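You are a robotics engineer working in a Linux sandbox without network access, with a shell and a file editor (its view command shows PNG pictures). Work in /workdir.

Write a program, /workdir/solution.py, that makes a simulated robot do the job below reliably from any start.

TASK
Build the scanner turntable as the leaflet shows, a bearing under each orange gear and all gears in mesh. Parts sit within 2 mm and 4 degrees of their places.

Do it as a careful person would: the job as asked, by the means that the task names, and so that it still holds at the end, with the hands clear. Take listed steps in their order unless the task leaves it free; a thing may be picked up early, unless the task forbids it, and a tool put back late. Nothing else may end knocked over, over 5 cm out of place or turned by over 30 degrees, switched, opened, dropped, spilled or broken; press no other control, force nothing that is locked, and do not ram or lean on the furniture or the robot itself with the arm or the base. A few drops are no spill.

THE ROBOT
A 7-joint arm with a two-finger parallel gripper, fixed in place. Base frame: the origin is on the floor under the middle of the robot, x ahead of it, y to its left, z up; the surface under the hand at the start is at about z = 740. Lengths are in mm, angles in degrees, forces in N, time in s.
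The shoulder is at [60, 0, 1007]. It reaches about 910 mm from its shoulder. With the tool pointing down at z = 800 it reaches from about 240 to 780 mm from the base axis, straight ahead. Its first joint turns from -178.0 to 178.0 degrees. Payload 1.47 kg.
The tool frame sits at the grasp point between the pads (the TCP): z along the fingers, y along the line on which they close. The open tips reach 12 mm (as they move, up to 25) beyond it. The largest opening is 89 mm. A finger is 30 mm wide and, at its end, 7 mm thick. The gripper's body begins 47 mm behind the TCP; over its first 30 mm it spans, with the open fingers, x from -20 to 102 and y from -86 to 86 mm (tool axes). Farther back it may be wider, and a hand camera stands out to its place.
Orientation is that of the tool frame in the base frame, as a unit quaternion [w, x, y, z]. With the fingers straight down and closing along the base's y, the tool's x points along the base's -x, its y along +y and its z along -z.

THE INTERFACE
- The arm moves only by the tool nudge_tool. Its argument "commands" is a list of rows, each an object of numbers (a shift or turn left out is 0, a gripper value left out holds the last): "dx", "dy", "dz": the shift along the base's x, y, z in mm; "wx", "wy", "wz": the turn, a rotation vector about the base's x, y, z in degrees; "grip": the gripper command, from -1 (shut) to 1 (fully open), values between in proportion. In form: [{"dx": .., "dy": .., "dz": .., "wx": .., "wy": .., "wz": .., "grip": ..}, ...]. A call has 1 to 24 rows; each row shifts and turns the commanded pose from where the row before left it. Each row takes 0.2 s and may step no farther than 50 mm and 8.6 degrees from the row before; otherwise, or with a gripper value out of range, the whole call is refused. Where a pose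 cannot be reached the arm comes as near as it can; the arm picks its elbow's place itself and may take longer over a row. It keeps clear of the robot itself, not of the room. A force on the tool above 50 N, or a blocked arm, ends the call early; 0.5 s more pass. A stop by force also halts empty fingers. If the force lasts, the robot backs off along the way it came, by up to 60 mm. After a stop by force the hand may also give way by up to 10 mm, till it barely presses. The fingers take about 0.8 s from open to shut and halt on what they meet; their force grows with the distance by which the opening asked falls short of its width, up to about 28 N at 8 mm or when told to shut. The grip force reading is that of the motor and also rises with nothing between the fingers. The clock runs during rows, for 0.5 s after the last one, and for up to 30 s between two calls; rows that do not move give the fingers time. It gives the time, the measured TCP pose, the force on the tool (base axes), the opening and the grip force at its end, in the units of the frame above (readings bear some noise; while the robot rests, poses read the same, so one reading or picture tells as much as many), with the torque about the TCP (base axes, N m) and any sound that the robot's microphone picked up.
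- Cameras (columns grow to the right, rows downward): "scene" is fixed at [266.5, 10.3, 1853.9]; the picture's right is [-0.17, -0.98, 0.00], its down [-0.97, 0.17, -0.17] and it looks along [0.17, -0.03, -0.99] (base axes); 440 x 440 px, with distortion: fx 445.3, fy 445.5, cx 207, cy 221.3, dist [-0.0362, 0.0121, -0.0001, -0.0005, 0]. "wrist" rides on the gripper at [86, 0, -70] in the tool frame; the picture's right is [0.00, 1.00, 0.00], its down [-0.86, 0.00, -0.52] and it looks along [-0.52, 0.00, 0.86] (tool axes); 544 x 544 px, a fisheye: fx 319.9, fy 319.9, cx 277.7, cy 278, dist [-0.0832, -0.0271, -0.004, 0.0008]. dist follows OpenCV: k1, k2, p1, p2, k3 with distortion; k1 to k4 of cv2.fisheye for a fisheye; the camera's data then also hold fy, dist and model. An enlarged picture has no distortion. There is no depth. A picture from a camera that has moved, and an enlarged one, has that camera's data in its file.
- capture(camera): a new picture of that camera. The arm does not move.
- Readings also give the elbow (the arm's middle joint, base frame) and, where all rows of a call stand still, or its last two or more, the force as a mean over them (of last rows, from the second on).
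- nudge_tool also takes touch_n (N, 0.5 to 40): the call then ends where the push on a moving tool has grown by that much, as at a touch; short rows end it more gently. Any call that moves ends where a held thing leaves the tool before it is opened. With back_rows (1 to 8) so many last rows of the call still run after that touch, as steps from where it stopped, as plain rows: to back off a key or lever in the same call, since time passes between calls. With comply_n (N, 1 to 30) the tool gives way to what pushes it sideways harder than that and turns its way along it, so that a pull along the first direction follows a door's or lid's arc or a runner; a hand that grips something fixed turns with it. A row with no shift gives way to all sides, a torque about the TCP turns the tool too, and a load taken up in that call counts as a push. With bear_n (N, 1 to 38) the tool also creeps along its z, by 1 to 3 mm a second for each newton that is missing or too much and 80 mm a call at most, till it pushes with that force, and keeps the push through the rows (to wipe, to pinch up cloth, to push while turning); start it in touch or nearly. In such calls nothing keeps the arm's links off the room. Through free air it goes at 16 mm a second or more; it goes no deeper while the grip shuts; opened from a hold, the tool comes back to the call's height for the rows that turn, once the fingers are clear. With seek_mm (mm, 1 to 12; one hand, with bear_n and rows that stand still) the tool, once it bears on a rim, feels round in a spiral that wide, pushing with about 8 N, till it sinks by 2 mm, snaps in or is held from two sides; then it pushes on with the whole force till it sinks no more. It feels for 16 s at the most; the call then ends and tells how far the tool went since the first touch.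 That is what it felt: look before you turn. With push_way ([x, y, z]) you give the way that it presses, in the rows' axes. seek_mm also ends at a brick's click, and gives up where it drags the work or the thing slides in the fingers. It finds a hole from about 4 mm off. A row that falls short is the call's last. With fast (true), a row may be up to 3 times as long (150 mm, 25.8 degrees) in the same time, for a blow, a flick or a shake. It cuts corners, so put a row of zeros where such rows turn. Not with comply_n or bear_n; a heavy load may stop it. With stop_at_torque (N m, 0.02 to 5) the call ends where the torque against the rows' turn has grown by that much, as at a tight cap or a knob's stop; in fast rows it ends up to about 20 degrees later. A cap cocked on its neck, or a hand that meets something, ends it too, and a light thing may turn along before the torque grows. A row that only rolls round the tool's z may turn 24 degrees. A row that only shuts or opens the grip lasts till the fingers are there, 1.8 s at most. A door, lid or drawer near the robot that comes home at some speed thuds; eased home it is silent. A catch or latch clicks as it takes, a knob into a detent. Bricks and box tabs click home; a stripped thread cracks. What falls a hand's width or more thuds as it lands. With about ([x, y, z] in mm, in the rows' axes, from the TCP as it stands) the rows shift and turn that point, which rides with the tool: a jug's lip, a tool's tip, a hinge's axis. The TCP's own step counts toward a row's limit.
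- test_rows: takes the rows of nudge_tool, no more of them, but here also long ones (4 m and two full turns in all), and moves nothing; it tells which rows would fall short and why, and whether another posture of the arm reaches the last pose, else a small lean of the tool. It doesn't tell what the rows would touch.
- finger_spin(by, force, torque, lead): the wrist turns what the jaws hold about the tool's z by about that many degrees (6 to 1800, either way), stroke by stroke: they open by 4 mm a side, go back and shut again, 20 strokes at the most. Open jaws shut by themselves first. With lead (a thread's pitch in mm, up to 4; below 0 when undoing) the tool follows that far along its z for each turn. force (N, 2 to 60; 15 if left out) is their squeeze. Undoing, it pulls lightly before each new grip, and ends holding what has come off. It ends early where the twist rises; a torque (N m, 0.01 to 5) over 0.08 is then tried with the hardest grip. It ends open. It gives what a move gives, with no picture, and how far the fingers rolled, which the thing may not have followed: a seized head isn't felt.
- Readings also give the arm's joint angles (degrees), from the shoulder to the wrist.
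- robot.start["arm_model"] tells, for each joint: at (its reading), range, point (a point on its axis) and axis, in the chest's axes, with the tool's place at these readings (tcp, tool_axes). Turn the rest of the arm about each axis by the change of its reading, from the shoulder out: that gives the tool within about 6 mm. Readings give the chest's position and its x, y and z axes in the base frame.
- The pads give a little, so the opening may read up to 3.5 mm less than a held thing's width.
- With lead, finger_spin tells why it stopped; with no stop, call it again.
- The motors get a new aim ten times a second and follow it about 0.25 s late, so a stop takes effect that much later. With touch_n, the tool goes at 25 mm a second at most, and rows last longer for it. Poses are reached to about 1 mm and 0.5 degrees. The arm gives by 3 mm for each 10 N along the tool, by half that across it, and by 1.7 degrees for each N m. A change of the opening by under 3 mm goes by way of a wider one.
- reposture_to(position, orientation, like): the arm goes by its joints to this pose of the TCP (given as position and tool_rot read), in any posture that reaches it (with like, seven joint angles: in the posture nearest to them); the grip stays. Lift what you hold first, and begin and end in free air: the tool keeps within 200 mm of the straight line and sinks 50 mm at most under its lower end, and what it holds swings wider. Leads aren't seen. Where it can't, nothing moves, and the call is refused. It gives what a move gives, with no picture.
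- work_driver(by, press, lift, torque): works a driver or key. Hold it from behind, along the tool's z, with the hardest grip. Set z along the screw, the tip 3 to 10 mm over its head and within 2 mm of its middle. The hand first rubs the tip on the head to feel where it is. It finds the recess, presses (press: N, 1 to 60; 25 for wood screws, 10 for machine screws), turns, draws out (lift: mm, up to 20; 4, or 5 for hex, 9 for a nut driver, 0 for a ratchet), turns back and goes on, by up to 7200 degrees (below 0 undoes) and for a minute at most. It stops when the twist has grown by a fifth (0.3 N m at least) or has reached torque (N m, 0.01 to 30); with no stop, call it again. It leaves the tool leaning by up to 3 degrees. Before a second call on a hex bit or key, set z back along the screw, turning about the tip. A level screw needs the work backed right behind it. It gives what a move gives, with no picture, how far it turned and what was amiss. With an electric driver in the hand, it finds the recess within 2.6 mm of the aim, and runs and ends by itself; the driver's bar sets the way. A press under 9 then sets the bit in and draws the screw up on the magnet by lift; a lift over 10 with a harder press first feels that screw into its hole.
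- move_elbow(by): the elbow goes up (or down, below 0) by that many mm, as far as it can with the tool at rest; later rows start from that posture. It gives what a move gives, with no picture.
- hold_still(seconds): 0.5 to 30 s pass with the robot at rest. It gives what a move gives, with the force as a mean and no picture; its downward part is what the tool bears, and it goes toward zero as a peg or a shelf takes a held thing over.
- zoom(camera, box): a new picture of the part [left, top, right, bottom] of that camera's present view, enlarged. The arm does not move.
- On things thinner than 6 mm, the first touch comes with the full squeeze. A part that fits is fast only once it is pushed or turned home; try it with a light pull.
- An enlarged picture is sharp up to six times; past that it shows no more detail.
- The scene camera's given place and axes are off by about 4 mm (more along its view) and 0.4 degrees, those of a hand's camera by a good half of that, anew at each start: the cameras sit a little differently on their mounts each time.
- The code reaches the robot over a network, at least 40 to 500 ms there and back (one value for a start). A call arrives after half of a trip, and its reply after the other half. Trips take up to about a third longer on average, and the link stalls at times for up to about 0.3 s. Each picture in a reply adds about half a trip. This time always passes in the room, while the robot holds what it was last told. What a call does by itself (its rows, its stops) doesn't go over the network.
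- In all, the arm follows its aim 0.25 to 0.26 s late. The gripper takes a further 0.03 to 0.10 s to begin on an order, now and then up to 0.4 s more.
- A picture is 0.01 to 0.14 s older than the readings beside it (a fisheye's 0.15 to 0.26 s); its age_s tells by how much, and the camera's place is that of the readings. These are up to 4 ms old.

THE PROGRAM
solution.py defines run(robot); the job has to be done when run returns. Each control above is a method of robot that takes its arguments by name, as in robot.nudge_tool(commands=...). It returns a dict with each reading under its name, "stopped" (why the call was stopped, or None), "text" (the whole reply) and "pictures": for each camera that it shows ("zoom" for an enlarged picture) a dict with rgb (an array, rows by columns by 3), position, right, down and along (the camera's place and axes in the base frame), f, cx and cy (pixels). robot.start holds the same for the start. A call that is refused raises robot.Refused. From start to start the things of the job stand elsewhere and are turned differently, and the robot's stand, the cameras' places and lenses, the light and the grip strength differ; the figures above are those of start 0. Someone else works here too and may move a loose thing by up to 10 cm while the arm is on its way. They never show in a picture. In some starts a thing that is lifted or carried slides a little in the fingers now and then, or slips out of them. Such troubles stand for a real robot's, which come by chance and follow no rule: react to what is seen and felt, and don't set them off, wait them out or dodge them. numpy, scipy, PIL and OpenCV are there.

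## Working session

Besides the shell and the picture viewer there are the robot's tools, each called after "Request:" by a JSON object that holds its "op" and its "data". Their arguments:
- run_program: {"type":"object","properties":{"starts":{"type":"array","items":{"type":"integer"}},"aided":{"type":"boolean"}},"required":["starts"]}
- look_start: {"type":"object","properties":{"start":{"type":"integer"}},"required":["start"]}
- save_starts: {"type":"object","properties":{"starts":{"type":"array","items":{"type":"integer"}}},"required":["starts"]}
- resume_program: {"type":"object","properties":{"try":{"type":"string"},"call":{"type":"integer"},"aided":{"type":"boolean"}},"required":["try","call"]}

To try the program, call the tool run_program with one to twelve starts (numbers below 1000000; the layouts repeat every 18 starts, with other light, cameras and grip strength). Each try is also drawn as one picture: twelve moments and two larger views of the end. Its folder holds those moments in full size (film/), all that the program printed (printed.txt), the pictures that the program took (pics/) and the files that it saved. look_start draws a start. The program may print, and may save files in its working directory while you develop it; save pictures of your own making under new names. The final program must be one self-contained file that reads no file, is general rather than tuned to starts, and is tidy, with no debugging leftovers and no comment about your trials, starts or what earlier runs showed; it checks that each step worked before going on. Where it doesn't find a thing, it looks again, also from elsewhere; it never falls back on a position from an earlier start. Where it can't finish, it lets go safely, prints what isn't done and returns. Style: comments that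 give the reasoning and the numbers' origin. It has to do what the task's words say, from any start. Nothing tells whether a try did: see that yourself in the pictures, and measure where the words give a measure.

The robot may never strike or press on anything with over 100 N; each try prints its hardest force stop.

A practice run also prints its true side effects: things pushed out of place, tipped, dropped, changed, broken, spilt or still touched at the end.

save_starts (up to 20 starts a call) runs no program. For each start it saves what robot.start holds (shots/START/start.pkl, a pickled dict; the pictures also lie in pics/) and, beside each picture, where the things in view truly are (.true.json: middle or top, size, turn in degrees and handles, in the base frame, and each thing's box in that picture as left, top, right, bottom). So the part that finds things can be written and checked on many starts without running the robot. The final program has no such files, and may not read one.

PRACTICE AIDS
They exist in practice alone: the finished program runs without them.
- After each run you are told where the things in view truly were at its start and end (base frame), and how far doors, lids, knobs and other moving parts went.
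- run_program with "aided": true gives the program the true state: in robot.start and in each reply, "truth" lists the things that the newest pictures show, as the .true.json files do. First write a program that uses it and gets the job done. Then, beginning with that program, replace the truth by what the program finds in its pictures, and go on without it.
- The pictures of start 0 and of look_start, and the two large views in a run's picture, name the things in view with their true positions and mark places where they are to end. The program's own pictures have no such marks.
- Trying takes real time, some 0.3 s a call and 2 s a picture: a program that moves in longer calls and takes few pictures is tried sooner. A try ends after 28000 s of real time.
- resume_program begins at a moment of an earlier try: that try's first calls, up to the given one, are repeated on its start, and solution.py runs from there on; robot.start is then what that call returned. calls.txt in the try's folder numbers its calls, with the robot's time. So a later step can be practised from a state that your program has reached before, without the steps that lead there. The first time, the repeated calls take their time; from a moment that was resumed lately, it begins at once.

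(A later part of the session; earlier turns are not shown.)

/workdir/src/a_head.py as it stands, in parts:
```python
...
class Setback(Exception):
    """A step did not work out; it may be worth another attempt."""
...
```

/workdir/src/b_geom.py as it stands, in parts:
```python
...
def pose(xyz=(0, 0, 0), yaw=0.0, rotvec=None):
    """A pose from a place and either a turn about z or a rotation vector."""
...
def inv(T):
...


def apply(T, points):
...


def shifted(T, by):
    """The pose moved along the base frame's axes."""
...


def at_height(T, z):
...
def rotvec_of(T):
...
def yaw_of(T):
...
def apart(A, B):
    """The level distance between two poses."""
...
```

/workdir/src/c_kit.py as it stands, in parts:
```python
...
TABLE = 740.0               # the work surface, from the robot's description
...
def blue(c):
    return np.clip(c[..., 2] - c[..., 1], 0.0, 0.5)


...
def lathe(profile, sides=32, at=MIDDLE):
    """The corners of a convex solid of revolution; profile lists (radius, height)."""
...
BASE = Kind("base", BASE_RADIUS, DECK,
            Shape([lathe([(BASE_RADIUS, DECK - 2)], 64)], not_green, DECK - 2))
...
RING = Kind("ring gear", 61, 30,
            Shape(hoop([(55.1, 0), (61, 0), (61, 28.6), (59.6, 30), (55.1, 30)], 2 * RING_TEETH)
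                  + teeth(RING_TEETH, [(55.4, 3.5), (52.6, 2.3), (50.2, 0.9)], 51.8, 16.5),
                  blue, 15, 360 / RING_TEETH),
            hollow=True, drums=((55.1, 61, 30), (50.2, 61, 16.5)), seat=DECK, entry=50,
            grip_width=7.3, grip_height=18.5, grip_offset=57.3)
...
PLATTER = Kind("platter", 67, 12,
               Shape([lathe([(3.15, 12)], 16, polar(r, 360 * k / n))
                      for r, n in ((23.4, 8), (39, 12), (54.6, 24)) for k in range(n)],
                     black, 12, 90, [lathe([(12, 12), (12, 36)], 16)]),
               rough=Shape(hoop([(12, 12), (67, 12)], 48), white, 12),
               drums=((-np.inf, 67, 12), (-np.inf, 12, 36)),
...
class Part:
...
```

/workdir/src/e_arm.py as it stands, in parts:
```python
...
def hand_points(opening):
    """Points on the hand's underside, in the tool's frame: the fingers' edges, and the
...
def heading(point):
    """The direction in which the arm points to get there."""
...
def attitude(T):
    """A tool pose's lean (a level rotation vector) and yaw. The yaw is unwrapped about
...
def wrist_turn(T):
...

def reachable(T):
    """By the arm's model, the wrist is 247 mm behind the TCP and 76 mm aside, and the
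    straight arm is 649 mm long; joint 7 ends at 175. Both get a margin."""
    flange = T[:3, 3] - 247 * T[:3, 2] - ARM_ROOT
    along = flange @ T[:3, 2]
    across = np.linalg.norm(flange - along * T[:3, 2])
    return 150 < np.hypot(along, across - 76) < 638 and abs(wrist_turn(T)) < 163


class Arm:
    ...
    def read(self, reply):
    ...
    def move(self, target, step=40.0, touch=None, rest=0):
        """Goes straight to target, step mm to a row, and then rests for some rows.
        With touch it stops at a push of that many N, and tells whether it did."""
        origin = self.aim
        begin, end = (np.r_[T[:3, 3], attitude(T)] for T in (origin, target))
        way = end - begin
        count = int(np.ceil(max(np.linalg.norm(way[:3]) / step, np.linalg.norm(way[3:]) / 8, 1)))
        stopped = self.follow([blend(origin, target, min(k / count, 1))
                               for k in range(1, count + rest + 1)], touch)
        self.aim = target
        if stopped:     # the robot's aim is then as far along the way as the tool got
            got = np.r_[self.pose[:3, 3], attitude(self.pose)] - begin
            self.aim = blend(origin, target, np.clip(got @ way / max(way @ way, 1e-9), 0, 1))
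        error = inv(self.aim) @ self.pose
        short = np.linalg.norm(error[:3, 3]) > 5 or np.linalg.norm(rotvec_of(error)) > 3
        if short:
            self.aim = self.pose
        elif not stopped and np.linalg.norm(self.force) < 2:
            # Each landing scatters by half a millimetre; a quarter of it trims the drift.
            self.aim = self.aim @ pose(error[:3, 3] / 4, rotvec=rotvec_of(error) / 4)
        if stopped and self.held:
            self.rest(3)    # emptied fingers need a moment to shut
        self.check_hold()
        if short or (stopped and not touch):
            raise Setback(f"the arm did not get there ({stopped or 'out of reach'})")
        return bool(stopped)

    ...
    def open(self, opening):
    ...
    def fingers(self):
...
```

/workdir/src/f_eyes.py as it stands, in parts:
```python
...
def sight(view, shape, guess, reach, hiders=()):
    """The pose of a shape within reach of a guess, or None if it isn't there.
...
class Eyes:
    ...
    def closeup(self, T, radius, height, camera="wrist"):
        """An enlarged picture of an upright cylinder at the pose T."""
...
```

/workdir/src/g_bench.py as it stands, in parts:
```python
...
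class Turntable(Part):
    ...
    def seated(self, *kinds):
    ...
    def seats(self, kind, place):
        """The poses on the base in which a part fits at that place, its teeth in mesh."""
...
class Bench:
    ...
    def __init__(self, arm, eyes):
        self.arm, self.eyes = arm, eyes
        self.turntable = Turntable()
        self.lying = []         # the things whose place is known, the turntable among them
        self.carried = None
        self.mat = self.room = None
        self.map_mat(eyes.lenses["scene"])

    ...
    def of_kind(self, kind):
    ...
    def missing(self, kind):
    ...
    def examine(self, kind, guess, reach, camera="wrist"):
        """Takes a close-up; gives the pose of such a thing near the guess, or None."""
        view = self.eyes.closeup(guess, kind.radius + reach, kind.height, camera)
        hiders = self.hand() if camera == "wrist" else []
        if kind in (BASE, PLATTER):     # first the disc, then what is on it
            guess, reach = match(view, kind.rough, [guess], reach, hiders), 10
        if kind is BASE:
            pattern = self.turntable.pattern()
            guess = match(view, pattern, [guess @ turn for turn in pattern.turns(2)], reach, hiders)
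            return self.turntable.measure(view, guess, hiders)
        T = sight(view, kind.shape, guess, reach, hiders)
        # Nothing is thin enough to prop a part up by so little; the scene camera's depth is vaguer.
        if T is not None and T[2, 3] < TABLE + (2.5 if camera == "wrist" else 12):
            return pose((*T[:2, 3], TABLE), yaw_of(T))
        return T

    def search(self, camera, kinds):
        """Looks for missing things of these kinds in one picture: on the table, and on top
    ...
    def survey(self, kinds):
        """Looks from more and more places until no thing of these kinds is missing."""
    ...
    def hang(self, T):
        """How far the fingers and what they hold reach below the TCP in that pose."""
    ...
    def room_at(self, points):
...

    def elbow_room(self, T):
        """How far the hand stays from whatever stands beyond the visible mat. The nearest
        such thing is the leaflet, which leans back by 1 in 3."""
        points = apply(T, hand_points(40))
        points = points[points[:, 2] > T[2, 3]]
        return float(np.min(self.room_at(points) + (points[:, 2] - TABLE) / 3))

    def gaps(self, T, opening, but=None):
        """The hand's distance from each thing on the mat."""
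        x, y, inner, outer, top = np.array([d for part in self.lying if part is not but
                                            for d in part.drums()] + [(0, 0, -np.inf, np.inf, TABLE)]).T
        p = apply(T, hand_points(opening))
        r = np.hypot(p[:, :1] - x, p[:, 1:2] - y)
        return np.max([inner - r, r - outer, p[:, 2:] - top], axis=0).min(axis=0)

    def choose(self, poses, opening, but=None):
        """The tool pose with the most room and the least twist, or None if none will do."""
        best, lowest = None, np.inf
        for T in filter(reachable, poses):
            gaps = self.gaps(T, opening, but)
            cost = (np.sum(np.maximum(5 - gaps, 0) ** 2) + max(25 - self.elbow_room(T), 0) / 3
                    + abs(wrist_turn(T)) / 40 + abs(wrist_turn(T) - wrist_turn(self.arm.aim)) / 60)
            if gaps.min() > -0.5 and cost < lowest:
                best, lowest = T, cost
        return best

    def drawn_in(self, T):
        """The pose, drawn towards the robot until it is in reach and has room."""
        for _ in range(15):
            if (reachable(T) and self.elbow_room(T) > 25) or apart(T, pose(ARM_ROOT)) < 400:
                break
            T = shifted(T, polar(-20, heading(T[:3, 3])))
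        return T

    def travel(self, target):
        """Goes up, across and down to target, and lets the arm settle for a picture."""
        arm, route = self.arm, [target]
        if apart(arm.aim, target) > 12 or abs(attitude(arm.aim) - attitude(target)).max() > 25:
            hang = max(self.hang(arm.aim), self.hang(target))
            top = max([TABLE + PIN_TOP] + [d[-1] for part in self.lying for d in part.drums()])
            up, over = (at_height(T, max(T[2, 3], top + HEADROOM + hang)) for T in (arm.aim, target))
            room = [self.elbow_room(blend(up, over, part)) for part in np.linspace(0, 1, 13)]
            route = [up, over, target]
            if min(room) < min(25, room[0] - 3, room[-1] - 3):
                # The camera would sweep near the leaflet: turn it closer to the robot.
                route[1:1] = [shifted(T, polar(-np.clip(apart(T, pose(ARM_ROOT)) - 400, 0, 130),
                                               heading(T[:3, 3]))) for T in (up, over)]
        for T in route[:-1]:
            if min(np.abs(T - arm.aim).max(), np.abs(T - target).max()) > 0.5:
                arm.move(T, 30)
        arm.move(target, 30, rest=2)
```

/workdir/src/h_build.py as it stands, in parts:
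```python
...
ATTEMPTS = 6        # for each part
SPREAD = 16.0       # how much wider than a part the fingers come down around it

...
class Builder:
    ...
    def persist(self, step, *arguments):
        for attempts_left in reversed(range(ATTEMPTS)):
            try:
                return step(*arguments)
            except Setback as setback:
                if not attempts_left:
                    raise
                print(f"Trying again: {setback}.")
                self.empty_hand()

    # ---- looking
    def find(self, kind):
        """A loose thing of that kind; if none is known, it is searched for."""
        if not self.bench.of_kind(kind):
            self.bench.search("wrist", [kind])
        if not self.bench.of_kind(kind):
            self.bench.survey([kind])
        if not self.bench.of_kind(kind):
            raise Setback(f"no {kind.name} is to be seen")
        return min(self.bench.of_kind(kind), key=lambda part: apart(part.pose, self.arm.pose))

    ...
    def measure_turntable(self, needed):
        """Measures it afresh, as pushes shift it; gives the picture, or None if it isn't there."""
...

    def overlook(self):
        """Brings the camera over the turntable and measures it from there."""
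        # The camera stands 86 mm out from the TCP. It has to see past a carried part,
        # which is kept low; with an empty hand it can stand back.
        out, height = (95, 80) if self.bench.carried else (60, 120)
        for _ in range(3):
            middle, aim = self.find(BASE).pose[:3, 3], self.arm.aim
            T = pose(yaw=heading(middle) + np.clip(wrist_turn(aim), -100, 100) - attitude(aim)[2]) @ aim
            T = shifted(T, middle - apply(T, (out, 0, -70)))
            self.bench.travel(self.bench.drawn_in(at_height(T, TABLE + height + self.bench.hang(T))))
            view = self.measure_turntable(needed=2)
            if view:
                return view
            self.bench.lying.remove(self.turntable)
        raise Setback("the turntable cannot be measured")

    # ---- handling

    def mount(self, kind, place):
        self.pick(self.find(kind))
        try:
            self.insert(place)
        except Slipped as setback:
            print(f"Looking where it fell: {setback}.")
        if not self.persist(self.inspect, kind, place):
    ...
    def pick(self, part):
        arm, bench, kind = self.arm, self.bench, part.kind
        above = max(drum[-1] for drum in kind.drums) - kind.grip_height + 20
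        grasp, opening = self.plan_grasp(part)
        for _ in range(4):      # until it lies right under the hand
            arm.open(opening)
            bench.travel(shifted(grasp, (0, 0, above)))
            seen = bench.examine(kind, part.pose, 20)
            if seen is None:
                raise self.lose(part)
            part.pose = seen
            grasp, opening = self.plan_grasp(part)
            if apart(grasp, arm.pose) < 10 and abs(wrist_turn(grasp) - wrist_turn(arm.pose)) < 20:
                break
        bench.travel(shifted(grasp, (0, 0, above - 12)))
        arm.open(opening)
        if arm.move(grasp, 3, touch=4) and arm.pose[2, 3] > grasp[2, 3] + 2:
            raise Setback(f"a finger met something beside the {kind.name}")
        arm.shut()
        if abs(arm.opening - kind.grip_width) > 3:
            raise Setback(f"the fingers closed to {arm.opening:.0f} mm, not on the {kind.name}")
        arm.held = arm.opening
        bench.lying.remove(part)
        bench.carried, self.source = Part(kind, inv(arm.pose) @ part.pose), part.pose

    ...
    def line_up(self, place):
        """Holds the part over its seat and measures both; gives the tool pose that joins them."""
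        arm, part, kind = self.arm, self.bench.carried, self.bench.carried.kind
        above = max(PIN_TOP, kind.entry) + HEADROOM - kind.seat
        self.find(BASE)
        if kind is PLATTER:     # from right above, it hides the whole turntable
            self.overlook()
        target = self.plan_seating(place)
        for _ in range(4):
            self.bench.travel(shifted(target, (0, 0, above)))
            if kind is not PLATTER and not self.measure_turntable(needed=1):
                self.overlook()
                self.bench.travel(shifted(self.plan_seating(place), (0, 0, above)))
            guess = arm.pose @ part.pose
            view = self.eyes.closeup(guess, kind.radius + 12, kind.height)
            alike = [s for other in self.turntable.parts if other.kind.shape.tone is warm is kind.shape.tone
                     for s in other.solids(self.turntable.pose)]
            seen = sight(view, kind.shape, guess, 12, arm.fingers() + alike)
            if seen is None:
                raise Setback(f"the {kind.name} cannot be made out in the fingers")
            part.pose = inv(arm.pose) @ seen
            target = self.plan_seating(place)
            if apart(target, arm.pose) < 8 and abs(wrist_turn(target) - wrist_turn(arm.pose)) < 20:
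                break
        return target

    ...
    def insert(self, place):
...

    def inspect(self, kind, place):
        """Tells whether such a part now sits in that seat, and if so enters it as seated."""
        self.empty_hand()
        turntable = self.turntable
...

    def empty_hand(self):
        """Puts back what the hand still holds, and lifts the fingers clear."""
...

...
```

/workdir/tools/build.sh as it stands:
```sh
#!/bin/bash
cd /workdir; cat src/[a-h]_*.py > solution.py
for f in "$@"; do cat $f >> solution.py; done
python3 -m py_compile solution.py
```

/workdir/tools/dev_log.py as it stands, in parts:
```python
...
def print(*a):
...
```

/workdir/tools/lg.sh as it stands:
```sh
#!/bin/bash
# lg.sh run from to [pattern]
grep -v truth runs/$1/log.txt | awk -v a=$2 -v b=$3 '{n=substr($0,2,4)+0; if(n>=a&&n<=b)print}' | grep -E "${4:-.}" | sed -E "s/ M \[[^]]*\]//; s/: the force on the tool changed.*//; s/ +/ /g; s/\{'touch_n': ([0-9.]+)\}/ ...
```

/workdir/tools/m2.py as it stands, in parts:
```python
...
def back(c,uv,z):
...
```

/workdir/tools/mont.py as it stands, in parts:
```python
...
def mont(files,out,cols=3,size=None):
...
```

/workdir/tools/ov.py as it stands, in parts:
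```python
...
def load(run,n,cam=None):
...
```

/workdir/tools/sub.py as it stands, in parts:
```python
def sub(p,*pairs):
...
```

View /workdir/view/m.png

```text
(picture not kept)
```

```bash
cd /workdir && bash tools/lg.sh 015_start1 170 174 | head; bash tools/lg.sh 015_start4 185 196 nudge; python - <<'E'
import cv2,sys,glob
sys.path.insert(0,'tools')
from ov import *
ims=[]
for s in range(18):
    f=glob.glob(f'shots/{s}/pics/*scene.png')
    a=cv2.imread(f[0]); a=np.uint8(255*(a/255.)**0.7); cv2.putText(a,str(s),(5,430),0,1,(0,255,255),2); ims.append(a)
mont(ims,'view/m.png',6,300)
E
```

```text
[170 266] nudge 10 [620.0, 324.5, 840.1] F [-0.2, 1.2, -0.4] w 23.5 j7 14.3 
[171 267] nudge 3 [620.8, 324.9, 828.9] F [-0.1, 0.3, -0.7] w 23.5 j7 14.4 
[171 267] > examine ring gear 
[172 267] fit 172 ring gear F (592.98,371.65,746.00) y9.3 t2.4 0.30 #186
[172 267] < examine None
[172 267] > search wrist 
[173 267] > examine ring gear wrist
[174 267] fit 174 ring gear F (589.98,374.33,740.18) y3.2 t0.1 0.85 #187
[174 267] fit 174 ring gear L (589.94,374.35,740.00) y3.3 t0.0 0.84 #188
[174 267] < examine (589.94,374.35,740.00) y3.3 t0.0
[185 288] nudge 1 [672.1, 23.1, 816.2] F [0.0, -0.1, -0.7] w 16.1 j7 50.7 
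[186 289] nudge 4 [670.9, 21.7, 851.4] F [0.5, -0.3, 0.0] w 16.1 j7 49.8 
[187 291] nudge 5 [589.1, 19.9, 885.8] F [0.1, -0.7, 0.8] w 16.1 j7 51.7 
[188 292] nudge 3 [595.3, 28.0, 884.7] F [-1.8, -0.8, -0.1] w 16.1 j7 56.6 
[190 294] nudge 1 [595.3, 27.9, 884.8] F [-0.3, 0.1, 0.1] w 32.1 j7 56.6 
[191 296] nudge 7 [527.8, 136.5, 843.5] F [-0.2, -0.1, -0.2] w 32.1 j7 19.3 
[192 298] nudge 4 [528.4, 137.0, 793.7] F [-0.1, -0.8, -1.0] w 32.1 j7 23.3 
[193 300] nudge 6 [528.0, 135.7, 851.6] F [0.2, 0.7, -0.1] w 31.7 j7 19.1 
[194 301] nudge 4 [524.7, 129.6, 793.3] F [-0.3, 0.0, -0.1] w 31.7 j7 21.6 
[196 304] nudge 3 [530.6, 131.4, 782.2] F [0.5, 0.1, 0.2] w 32.1 j7 22.6 
```

View /workdir/view/m.png

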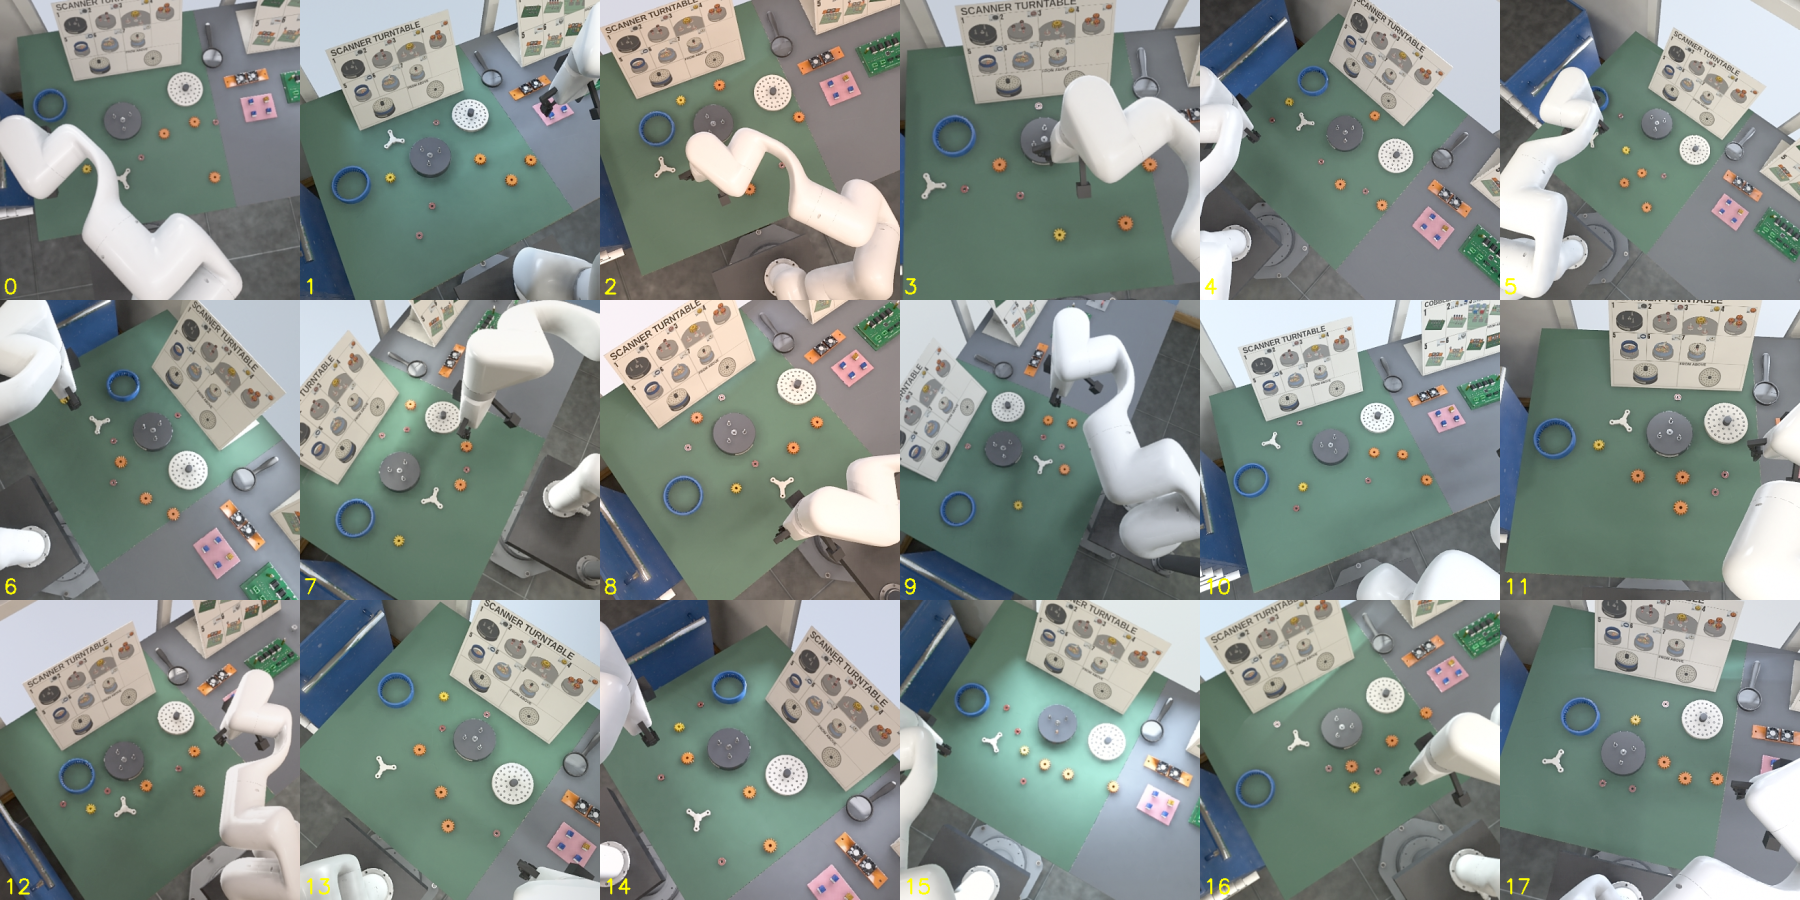

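```bash
cd /workdir && ls runs/015_start4; sed -n 185,196p runs/015_start4/calls.txt | cut -c1-200; python - <<'E'
import cv2,sys,glob
sys.path.insert(0,'tools')
from ov import *
v=load('015_start15',173); im=v.lens['rgb']; s=im.shape[0]/600
for name,(x,y) in dict(wall1=(250,105),wall2=(380,130),wall3=(460,180),wall4=(100,135),rimlow=(250,555),inlow=(300,540),rimleft=(30,430),base1=(250,70),base2=(480,140),mat1=(100,100),mat2=(250,580),mat3=(330,440),mat4=(20,470),gear=(400,110),keeper=(115,535),teeth=(70,260),basein=(160,220)).items():
    print(name,im[int(y*s)-2:int(y*s)+3,int(x*s)-2:int(x*s)+3].mean((0,1)).round())
ims=[cv2.imread(f) for f in sorted(glob.glob('runs/015_start4/film/*.png'))[7:]]
mont(ims,'view/m.png',3,500)
E
```

```text
calls.txt
film
film.png
fits.pkl
log.txt
pics
printed.txt
solution.py
185 287.8 s nudge_tool
186 289.3 s nudge_tool
187 291.1 s nudge_tool
188 292.4 s nudge_tool
189 292.6 s zoom
190 294.2 s nudge_tool
191 296.3 s nudge_tool
192 297.8 s nudge_tool
193 299.7 s nudge_tool
194 301.2 s nudge_tool
195 301.4 s zoom
196 303.5 s nudge_tool
wall1 [204. 247. 248.]
wall2 [173. 238. 247.]
wall3 [121. 188. 247.]
wall4 [168. 216. 222.]
rimlow [167. 226. 247.]
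inlow [197. 247. 247.]
rimleft [ 31.  57. 128.]
base1 [ 90. 105. 136.]
base2 [ 83.  93. 113.]
mat1 [111. 177. 166.]
mat2 [ 77. 123. 120.]
mat3 [106. 169. 157.]
mat4 [ 84. 133. 122.]
gear [77. 67. 86.]
keeper [245. 246. 247.]
teeth [31. 48. 95.]
basein [107. 120. 143.]
```

View /workdir/runs/015_start4/film.png

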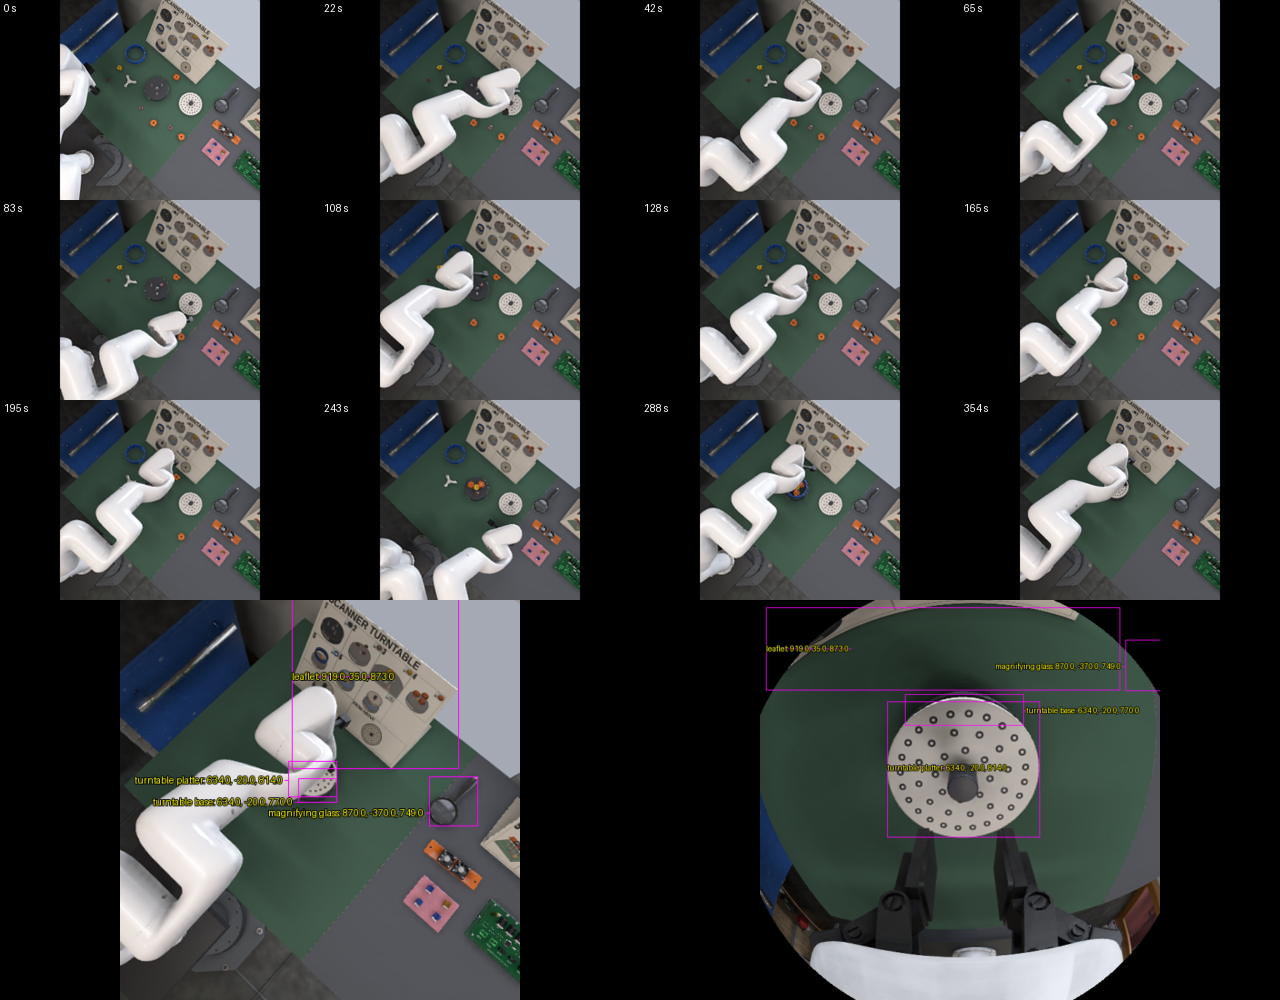

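```bash
cd /workdir && cat > solution.py <<'E'
def run(robot):
    print(robot.start["text"])
    for _ in range(2):
        r = robot.nudge_tool(commands=[{}] * 4)
        print(r["position"], r["tool_rot"], r["joint angles"])
E
```

```text
(no output)
```

Request:
{"op": "resume_program", "data": {"try": "015_start4", "call": 187}}

```text
start 4: the program ran to its end; ended at 294 s after 2 calls; force stops 0; side effects: none; picture: runs/016_start4/film.png
truly, at the start (base frame, mm): turntable base middle [634.0, -22.0, 770.0], turned -107.0 degrees; ball bearing middle [482.0, 234.0, 743.0], turned 70.0 degrees; planet gear middle [477.0, -141.0, 747.0], turned 54.0 degrees; ball bearing middle [522.0, -228.0, 743.0], turned -62.0 degrees; planet gear middle [772.0, -58.0, 747.0], turned 43.0 degrees; ball bearing middle [491.0, -28.0, 743.0], turned 69.0 degrees; planet gear middle [524.0, -307.0, 747.0], turned -14.0 degrees; sun gear middle [584.0, 238.0, 747.0], turned 97.0 degrees; ring gear middle [714.0, 228.0, 755.0], turned 171.0 degrees; gear keeper middle [554.0, 133.0, 744.0], turned 94.0 degrees; turntable platter middle [703.0, -225.0, 758.0], turned 20.0 degrees
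truly, at the end (base frame, mm): turntable base middle [634.0, -20.0, 770.0], turned -105.0 degrees; planet gear middle [666.0, -28.0, 783.0], turned 63.0 degrees; planet gear middle [625.0, 13.0, 783.0], turned 133.0 degrees; planet gear middle [610.0, -43.0, 783.0], turned -58.0 degrees; sun gear middle [634.0, -20.0, 783.0], turned 99.0 degrees; ring gear middle [634.0, -19.0, 789.0], turned 103.0 degrees; gear keeper middle [554.0, 133.0, 744.0], turned 94.0 degrees; turntable platter middle [703.0, -225.0, 758.0], turned 20.0 degrees; leaflet middle [919.0, 35.0, 873.0], turned -92.0 degrees
t: 291.1
position: [589.0, 20.0, 885.8]
tool_rot: [0.001, 0.923, -0.385, 0.002]
ft_force: [-0.3, 1.0, 0.8]
mean force: [-0.39, 0.27, 0.17]
moment: [-0.01, -0.01, -0.03]
width: 16.0
grasp_force: 0.1
joint angles: [-12.7, 16.7, 16.1, 110.5, -5.9, 53.5, 51.7]
elbow: [191.4, -14.4, 1272.8]
joints allow a turn about the tool's z of: [130.0, -260.0]
chest position: [-0.0, 0.0, 1007.0]
chest axes: [[1.0, 0.0, 0.0], [0.0, 1.0, 0.0], [0.0, 0.0, 1.0]]
[588.8, 20.0, 885.6] [0.001, 0.923, -0.385, 0.002] [-12.7, 16.7, 16.1, 110.5, -6.0, 53.5, 51.7]
[588.8, 20.0, 885.6] [0.001, 0.923, -0.385, 0.002] [-12.7, 16.7, 16.1, 110.5, -6.0, 53.5, 51.7]
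```

```bash
cd /workdir && cat > solution.py <<'E'
import numpy as np
def run(robot):
    c = np.array(robot.start["position"])
    for d in [(2.7,4.2,-0.6),(0,0,0),(-2.7,-4.2,0.6),(2.7,4.2,-0.6),(0,0,20),(0,0,-20),(30,0,0),(-30,0,0),(0,30,0),(0,-30,0),(0,-30,0),(0,30,0)]:
        r = robot.nudge_tool(commands=[dict(zip(("dx","dy","dz"),map(float,d))),{},{}])
        c = c + d
        print(d, (r["position"]-c).round(1), r["tool_rot"], r["joint angles"])
E
bash tools/lg.sh 015_start4 176 188 "nudge|<"
```

```text
[176 273] nudge 7 t4 [688.0, 280.1, 783.7] F [0.1, -0.4, 0.2] w 23.6 j7 4.8 
[177 274] nudge 1 [687.8, 280.1, 783.3] F [-0.6, 0.5, -0.1] w 7.7 j7 4.8 
[178 276] nudge 3 [686.5, 280.0, 857.2] F [0.1, 0.3, -1.4] w 7.7 j7 3.6 
[179 278] nudge 11 [672.7, 26.1, 857.2] F [0.2, 0.5, -0.9] w 7.7 j7 47.5 
[180 278] < measure (633.81,-18.47,740.00) y-15.1 t0.0
[181 278] < line_up (671.49,23.18,817.30) y-41.5 t0.1
[182 281] nudge 3 [673.9, 23.8, 850.8] F [-0.3, 0.0, -0.9] w 7.7 j7 50.0 
[183 282] nudge 4 t4 [672.0, 23.6, 838.1] F [0.2, 0.0, -0.8] w 7.7 j7 50.5 
[184 287] nudge 18 t6 [671.9, 23.0, 817.4] F [0.1, 0.7, 3.0] w 7.7 j7 50.6 
[185 288] nudge 1 [672.1, 23.1, 816.2] F [0.0, -0.1, -0.7] w 16.1 j7 50.7 
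[186 289] nudge 4 [670.9, 21.7, 851.4] F [0.5, -0.3, 0.0] w 16.1 j7 49.8 
[187 291] nudge 5 [589.1, 19.9, 885.8] F [0.1, -0.7, 0.8] w 16.1 j7 51.7 
[188 292] nudge 3 [595.3, 28.0, 884.7] F [-1.8, -0.8, -0.1] w 16.1 j7 56.6 
```

Request:
{"op": "resume_program", "data": {"try": "015_start4", "call": 187}}

```text
start 4: the program ran to its end; ended at 307 s after 12 calls; force stops 0; side effects: none; picture: runs/017_start4/film.png
truly, at the start (base frame, mm): turntable base middle [634.0, -22.0, 770.0], turned -107.0 degrees; ball bearing middle [482.0, 234.0, 743.0], turned 70.0 degrees; planet gear middle [477.0, -141.0, 747.0], turned 54.0 degrees; ball bearing middle [522.0, -228.0, 743.0], turned -62.0 degrees; planet gear middle [772.0, -58.0, 747.0], turned 43.0 degrees; ball bearing middle [491.0, -28.0, 743.0], turned 69.0 degrees; planet gear middle [524.0, -307.0, 747.0], turned -14.0 degrees; sun gear middle [584.0, 238.0, 747.0], turned 97.0 degrees; ring gear middle [714.0, 228.0, 755.0], turned 171.0 degrees; gear keeper middle [554.0, 133.0, 744.0], turned 94.0 degrees; turntable platter middle [703.0, -225.0, 758.0], turned 20.0 degrees
truly, at the end (base frame, mm): turntable base middle [634.0, -20.0, 770.0], turned -105.0 degrees; planet gear middle [666.0, -28.0, 783.0], turned 63.0 degrees; planet gear middle [625.0, 13.0, 783.0], turned 133.0 degrees; ball bearing middle [666.0, -28.0, 779.0], turned 73.0 degrees; planet gear middle [610.0, -43.0, 783.0], turned -58.0 degrees; sun gear middle [634.0, -20.0, 783.0], turned 99.0 degrees; ring gear middle [634.0, -19.0, 789.0], turned 103.0 degrees; gear keeper middle [554.0, 133.0, 744.0], turned 94.0 degrees; turntable platter middle [703.0, -225.0, 758.0], turned 20.0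 degrees; leaflet middle [919.0, 35.0, 873.0], turned -92.0 degrees
(2.7, 4.2, -0.6) [ 0.8  0.6 -0.9] [0.001, 0.923, -0.385, 0.002] [-12.1, 17.5, 16.2, 109.6, -6.2, 53.6, 52.4]
(0, 0, 0) [ 0.8  0.6 -0.7] [0.001, 0.923, -0.385, 0.002] [-12.1, 17.5, 16.2, 109.6, -6.2, 53.6, 52.3]
(-2.7, -4.2, 0.6) [1.5 2.3 0.2] [0.001, 0.923, -0.385, 0.002] [-12.4, 16.9, 16.1, 110.0, -6.0, 53.6, 52.0]
(2.7, 4.2, -0.6) [ 2.3  2.7 -0.6] [0.001, 0.923, -0.385, 0.002] [-11.9, 17.7, 16.2, 109.2, -6.3, 53.7, 52.6]
(0, 0, 20) [2.7 4.3 0.4] [0.001, 0.923, -0.385, 0.002] [-11.8, 16.2, 16.3, 107.6, -5.6, 56.8, 52.3]
(0, 0, -20) [ 3.3  4.2 -1.2] [0.001, 0.923, -0.385, 0.002] [-11.5, 18.0, 16.0, 109.0, -6.3, 53.7, 52.8]
(30, 0, 0) [ 2.8  5.9 -0.1] [0.001, 0.923, -0.385, 0.002] [-10.2, 23.3, 15.4, 101.2, -7.5, 56.4, 53.4]
(-30, 0, 0) [ 5.2  5.7 -1.2] [0.001, 0.923, -0.385, 0.002] [-11.0, 18.3, 15.7, 108.5, -6.3, 53.9, 52.9]
(0, 30, 0) [ 4.4  6.1 -1.9] [0.001, 0.923, -0.385, 0.002] [-8.4, 18.7, 16.4, 108.0, -6.7, 54.0, 56.4]
(0, -30, 0) [ 4.4  5.  -0.4] [0.001, 0.923, -0.385, 0.002] [-10.8, 18.0, 15.3, 108.6, -6.0, 54.0, 52.7]
(0, -30, 0) [2.7 7.2 0.8] [0.001, 0.923, -0.385, 0.002] [-12.8, 17.4, 14.2, 109.2, -5.5, 53.8, 49.3]
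(0, 30, 0) [ 1.3  6.5 -0.8] [0.001, 0.923, -0.385, 0.002] [-13.2, 17.8, 18.1, 109.4, -7.0, 53.7, 53.5]
```

```bash
cd /workdir && cat > solution.py <<'E'
import numpy as np, pickle
def run(robot):
    r = robot.reposture_to(position=[600,0,900], orientation=[0,1,0,0], like=[0,-10,0,110,0,75,0])
    c = np.array(r["position"]); c0=c.copy(); rng=np.random.default_rng(0); out=[]
    for i in range(200):
        kind=rng.integers(6); opt={}
        s=-np.sign(c-c0+1e-6)
        if kind==0: rows=[s*rng.random(3)*1.5,(0,0,0),(0,0,0)]
        if kind==1: rows=[s*rng.random(3)*25]*2+[(0,0,0)]*2
        if kind==2: rows=[s*(0,0,4)]*4; opt=dict(touch_n=6)
        if kind==3: rows=[s*(0,0,1.2)]*16; opt=dict(touch_n=6)
        if kind==4: rows=[s*rng.random(3)*1.5]; opt=dict(touch_n=6)
        if kind==5: rows=[s*rng.random(3)*1.5]
        r = robot.nudge_tool(commands=[dict(zip(("dx","dy","dz"),map(float,d))) for d in rows],**opt)
        c = c + np.sum(rows,0)
        out.append([kind,*np.sum(rows,0),*(r["position"]-c),bool(r["stopped"]),*r["tool_rot"]])
    np.save("drift.npy",out)
E
```

```text
(no output)
```

Request:
{"op": "run_program", "data": {"starts": [4], "aided": true}}

```text
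start 4: the program ran to its end; ended at 345 s after 201 calls; force stops 0; side effects: none; picture: runs/018_start4/film.png
truly, at the start (base frame, mm): turntable base middle [634.0, -22.0, 770.0], turned -107.0 degrees; ball bearing middle [482.0, 234.0, 743.0], turned 70.0 degrees; planet gear middle [477.0, -141.0, 747.0], turned 54.0 degrees; ball bearing middle [522.0, -228.0, 743.0], turned -62.0 degrees; planet gear middle [772.0, -58.0, 747.0], turned 43.0 degrees; ball bearing middle [491.0, -28.0, 743.0], turned 69.0 degrees; planet gear middle [524.0, -307.0, 747.0], turned -14.0 degrees; sun gear middle [584.0, 238.0, 747.0], turned 97.0 degrees; ring gear middle [714.0, 228.0, 755.0], turned 171.0 degrees; gear keeper middle [554.0, 133.0, 744.0], turned 94.0 degrees; turntable platter middle [703.0, -225.0, 758.0], turned 20.0 degrees
truly, at the end (base frame, mm): turntable base middle [634.0, -22.0, 770.0], turned -107.0 degrees; ball bearing middle [482.0, 234.0, 743.0], turned 70.0 degrees; planet gear middle [477.0, -141.0, 747.0], turned 54.0 degrees; ball bearing middle [522.0, -228.0, 743.0], turned -62.0 degrees; planet gear middle [772.0, -58.0, 747.0], turned 43.0 degrees; ball bearing middle [491.0, -28.0, 743.0], turned 69.0 degrees; planet gear middle [524.0, -307.0, 747.0], turned -14.0 degrees; sun gear middle [584.0, 238.0, 747.0], turned 97.0 degrees; ring gear middle [714.0, 228.0, 755.0], turned 171.0 degrees; gear keeper middle [554.0, 133.0, 744.0], turned 94.0 degrees; turntable platter middle [703.0, -225.0, 758.0], turned 20.0 degrees; leaflet middle [919.0, 35.0, 873.0], turned -92.0 degrees
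```

```bash
cd /workdir && python - <<'E'
import numpy as np,glob
np.set_printoptions(precision=2,suppress=True,linewidth=200)
d=np.load(sorted(glob.glob('runs/*/drift.npy'))[-1]); e=d[:,4:7]
print('stops',d[:,7].sum(),'mean',e.mean(0),'std',e.std(0))
for l in (1,2,3,5,10,20,40): print(l,np.sqrt(((e[l:]-e[:-l])**2).mean(0)))
print(e[::8,1])
de=np.diff(e,axis=0); prev=e[:-1]-e.mean(0)
for k in range(6):
    m=d[1:,0]==k
    print(k,m.sum(),'rms de',np.sqrt((de[m]**2).mean(0)),'coef on prev',[np.polyfit(prev[m,a],de[m,a],1)[0].round(2) for a in range(3)], 'coef on move',[np.linalg.lstsq(d[1:][m,1:4]/np.abs(d[1:][m,1:4]).max(),de[m,a],rcond=None)[0] for a in range(3)])
print(d[::20,8:])
E
```

```text
stops 0.0 mean [ 0.06 -0.71  0.51] std [0.68 0.89 0.74]
1 [0.83 0.83 0.79]
2 [0.96 0.96 0.88]
3 [0.92 1.03 0.93]
5 [0.93 1.1  0.98]
10 [1.01 1.1  1.04]
20 [0.99 1.23 0.96]
40 [0.98 1.26 1.08]
[ 0.36 -0.49 -0.11 -1.41 -1.04 -1.07 -0.16 -0.64 -0.14 -1.46 -0.61 -0.79 -0.4  -3.12 -2.7  -1.67 -1.67 -0.73 -0.54 -1.9  -1.23 -1.45 -0.69  0.56 -1.7 ]
0 35 rms de [0.59 0.65 0.65] coef on prev [np.float64(-0.48), np.float64(-0.51), np.float64(-0.43)] coef on move [array([-0.21,  0.14,  0.06]), array([-0.01, -0.01,  0.15]), array([ 0.15, -0.1 , -0.05])]
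1 26 rms de [1.37 1.22 1.07] coef on prev [np.float64(-0.84), np.float64(-0.15), np.float64(-0.82)] coef on move [array([ 0.09, -0.13, -0.88]), array([ 0.83, -0.23,  0.23]), array([-0.49,  0.11, -0.25])]
2 30 rms de [0.84 1.03 0.87] coef on prev [np.float64(-0.86), np.float64(-0.7), np.float64(-0.71)] coef on move [array([0. , 0. , 0.1]), array([0.  , 0.  , 0.06]), array([0.  , 0.  , 0.19])]
3 37 rms de [0.92 0.91 0.87] coef on prev [np.float64(-1.03), np.float64(-0.76), np.float64(-0.79)] coef on move [array([ 0.  ,  0.  , -0.02]), array([ 0.  ,  0.  , -0.15]), array([0.  , 0.  , 0.24])]
4 38 rms de [0.55 0.56 0.64] coef on prev [np.float64(-0.58), np.float64(-0.29), np.float64(-0.33)] coef on move [array([0.1 , 0.04, 0.11]), array([0.09, 0.13, 0.19]), array([ 0.07, -0.22, -0.31])]
5 33 rms de [0.65 0.57 0.62] coef on prev [np.float64(-0.57), np.float64(-0.28), np.float64(-0.59)] coef on move [array([-0.01, -0.03,  0.1 ]), array([-0.16, -0.03,  0.2 ]), array([-0.14,  0.17, -0.09])]
[[ 0.  1.  0. -0.]
 [ 0.  1.  0. -0.]
 [ 0.  1.  0. -0.]
 [ 0.  1.  0. -0.]
 [ 0.  1.  0. -0.]
 [ 0.  1.  0. -0.]
 [ 0.  1. -0. -0.]
 [ 0.  1.  0. -0.]
 [ 0.  1.  0. -0.]
 [ 0.  1.  0. -0.]]
```

```bash
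cd /workdir && cat tools/sub.py && python - <<'E'
import sys; sys.path.insert(0,'tools')
from sub import sub
sub('c_kit.py',("""    return np.clip(c[..., 2] - c[..., 1], 0.0, 0.5)""",
"""    burnt = 2.7 * (c[..., 2] - np.log(215))     # and so does the ring
    return np.clip(c[..., 2] - c[..., 1] + np.maximum(burnt, 0), 0.0, 0.5)"""))
sub('e_arm.py',(("        short = np.linalg.norm(error[:3, 3]) > 5","        if stopped and self.held:"),
"""        miss = np.linalg.norm(error[:3, 3])
        short = miss > 10 or np.linalg.norm(rotvec_of(error)) > 3
        if short:
            self.aim = self.pose
        elif not stopped and np.linalg.norm(self.force) < 3:
            # Landings scatter by about 0.8 mm; what is beyond that is drift, and will stay.
            trim = 1 - 0.8 / max(miss, 1.1)
            self.aim = self.aim @ pose(trim * error[:3, 3], rotvec=trim * rotvec_of(error))
"""))
sub('g_bench.py',
("""        self.carried = None
        self.mat =""","""        self.carried = None
        self.shunned = []       # tool poses in which something went wrong
        self.mat ="""),
("""        # Nothing is thin enough to prop a part up by so little; the scene camera's depth is vaguer.
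        if T is not None and T[2, 3] < TABLE + (2.5 if camera == "wrist" else 12):
            return pose((*T[:2, 3], TABLE), yaw_of(T))
""","""        if T is not None and camera == "scene":         # too far away to tell the depth
            return pose((*T[:2, 3], guess[2, 3]), yaw_of(T))
        if T is not None and T[2, 3] < TABLE + 2.5:     # nothing props a part up by so little
            return pose((*T[:2, 3], TABLE), yaw_of(T))
"""),
(("    def elbow_room(self, T):","    def gaps(self"),
'''    def elbow_room(self, T):
        """How far the hand keeps inside the mat's visible border, beyond which the leaflet
        and the furniture stand."""
        return float(self.room_at(apply(T, hand_points(40))).min())

'''),
("""            cost = (np.sum(np.maximum(5 - gaps, 0) ** 2) + max(25 - self.elbow_room(T), 0) / 3
                    + abs(wrist_turn(T)) / 40 + abs(wrist_turn(T) - wrist_turn(self.arm.aim)) / 60)
""","""            cost = (np.sum(np.maximum(5 - gaps, 0) ** 2) + max(20 - self.elbow_room(T), 0) / 3
                    + abs(wrist_turn(T)) / 40 + twist(T, self.arm.aim) / 60
                    + 12 * sum(apart(T, bad) < 80 and twist(T, bad) < 45 for bad in self.shunned))
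"""),
("(reachable(T) and self.elbow_room(T) > 25)","(reachable(T) and self.elbow_room(T) > 0)"),
("min(25, room[0] - 3","min(0, room[0] - 3"))
sub('e_arm.py',("def reachable(T):","""def twist(A, B):
    return abs(wrist_turn(A) - wrist_turn(B))


def reachable(T):"""))
sub('h_build.py',
("""                print(f"Trying again: {setback}.")
""","""                print(f"Trying again: {setback}.")
                self.bench.shunned.append(self.arm.pose)
"""),
("""        \"\"\"A loose thing of that kind; if none is known, it is searched for.\"\"\"
        if not self.bench.of_kind(kind):
            self.bench.search("wrist", [kind])
        if not self.bench.of_kind(kind):
            self.bench.survey([kind])
""","""        \"\"\"The nearest loose thing of that kind, after a search for any that is missing.\"\"\"
        if self.bench.missing(kind):
            self.bench.search("wrist", [kind])
            self.bench.survey([kind])
"""),
("abs(wrist_turn(grasp) - wrist_turn(arm.pose)) < 20","twist(grasp, arm.pose) < 20"),
("abs(wrist_turn(target) - wrist_turn(arm.pose)) < 20","twist(target, arm.pose) < 20"))
E
sed -n '/def move/,/def wiggle/p' src/e_arm.py
```

```text
def sub(p,*pairs):
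    p='/workdir/src/'+p if '/' not in p else p
    s=open(p).read()
    for a,b in pairs:
        if isinstance(a,tuple):
            i=s.index(a[0]); j=s.index(a[1],i); s=s[:i]+b+s[j:]
        else:
            assert s.count(a)==1,(p,a,s.count(a)); s=s.replace(a,b)
    open(p,'w').write(s)
    def move(self, target, step=40.0, touch=None, rest=0):
        """Goes straight to target, step mm to a row, and then rests for some rows.
        With touch it stops at a push of that many N, and tells whether it did."""
        origin = self.aim
        begin, end = (np.r_[T[:3, 3], attitude(T)] for T in (origin, target))
        way = end - begin
        count = int(np.ceil(max(np.linalg.norm(way[:3]) / step, np.linalg.norm(way[3:]) / 8, 1)))
        stopped = self.follow([blend(origin, target, min(k / count, 1))
                               for k in range(1, count + rest + 1)], touch)
        self.aim = target
        if stopped:     # the robot's aim is then as far along the way as the tool got
            got = np.r_[self.pose[:3, 3], attitude(self.pose)] - begin
            self.aim = blend(origin, target, np.clip(got @ way / max(way @ way, 1e-9), 0, 1))
        error = inv(self.aim) @ self.pose
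        miss = np.linalg.norm(error[:3, 3])
        short = miss > 10 or np.linalg.norm(rotvec_of(error)) > 3
        if short:
            self.aim = self.pose
        elif not stopped and np.linalg.norm(self.force) < 3:
            # Landings scatter by about 0.8 mm; what is beyond that is drift, and will stay.
            trim = 1 - 0.8 / max(miss, 1.1)
            self.aim = self.aim @ pose(trim * error[:3, 3], rotvec=trim * rotvec_of(error))
        if stopped and self.held:
            self.rest(3)    # emptied fingers need a moment to shut
        self.check_hold()
        if short or (stopped and not touch):
            raise Setback(f"the arm did not get there ({stopped or 'out of reach'})")
        return bool(stopped)

    def wiggle(self, radius):
```

```bash
cd /workdir && python - <<'E'
import sys; sys.path.insert(0,'tools')
from sub import sub
sub('h_build.py',
(("    def overlook(self):","    # ---- handling"),
'''    def hover(self, swing):
        """Brings the camera over the turntable, with the wrist turned by swing."""
        # The camera stands 86 mm out from the TCP. It has to see past a carried part,
        # which is kept low; with an empty hand it can stand back.
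        out, height = (95, 80) if self.bench.carried else (60, 120)
        middle, aim = self.find(BASE).pose[:3, 3], self.arm.aim
        turn = np.clip(wrist_turn(aim), -100, 100) - np.copysign(swing, wrist_turn(aim))
        T = pose(yaw=heading(middle) + turn - attitude(aim)[2]) @ aim
        T = shifted(T, middle - apply(T, (out, 0, -70)))
        self.bench.travel(self.bench.drawn_in(at_height(T, TABLE + height + self.bench.hang(T))))

    def overlook(self, swing=0):
        """Measures the turntable from above, from other sides too if need be."""
        for swing in (swing, ANOTHER_SIDE, ANOTHER_SIDE):
            self.hover(swing)
            view = self.measure_turntable(needed=2)
            if view:
                return view
            self.bench.lying.remove(self.turntable)
        raise Setback("the turntable cannot be measured")

'''),
(("    def inspect(self, kind, place):","    def empty_hand"),
'''    def look_at_seat(self, part, swing):
        """Where on the turntable such a part lies, if it is in that seat or caught over it."""
        turntable, kind = self.turntable, part.kind
        turntable.parts.append(part)        # for now, so that what it covers isn't looked for
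        try:
            if kind is PLATTER:
                self.hover(swing)
                view = self.eyes.closeup(turntable.pose @ part.pose, kind.radius, kind.height)
            else:
                view = self.overlook(swing)
        finally:
            turntable.parts.remove(part)
        screens = self.arm.fingers() + [apply(turntable.pose, s) for s in turntable.screens(part)]
        for above in np.arange(0, kind.entry - kind.seat + 1, 6):
            guess = shifted(turntable.pose @ part.pose, (0, 0, above))
            seen = sight(view, kind.shape, guess, 4, screens)
            if seen is not None:
                return inv(turntable.pose) @ seen
        return None

    def inspect(self, kind, place):
        """Tells whether such a part now sits in that seat, and if so enters it as seated."""
        self.empty_hand()
        turntable, rim = self.turntable, lathe([(kind.radius, 0)], 8)
        part = Part(kind, turntable.seats(kind, place)[0])
        for swing in (0, ANOTHER_SIDE):
            seen = self.look_at_seat(part, swing)
            if (seen is not None and apart(seen, part.pose) < 2
                    and apply(seen, rim)[:, 2].max() < kind.seat + 2.5):
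                middle = (seen if kind is RING else part.pose)[:2, 3]
                turntable.parts.append(Part(kind, pose((*middle, kind.seat), yaw_of(seen))))
                return True
        if seen is not None:
            self.bench.lying.append(Part(kind, turntable.pose @ seen))
        return False

'''),
("SPREAD = 16.0 ","ANOTHER_SIDE = 80   # a turn of the wrist that changes a view's glare and what it hides\nSPREAD = 16.0 "))
E
bash tools/build.sh tools/dev_log.py && python -c "import ast;ast.parse(open('/workdir/solution.py').read())"
```

```text
(no output)
```

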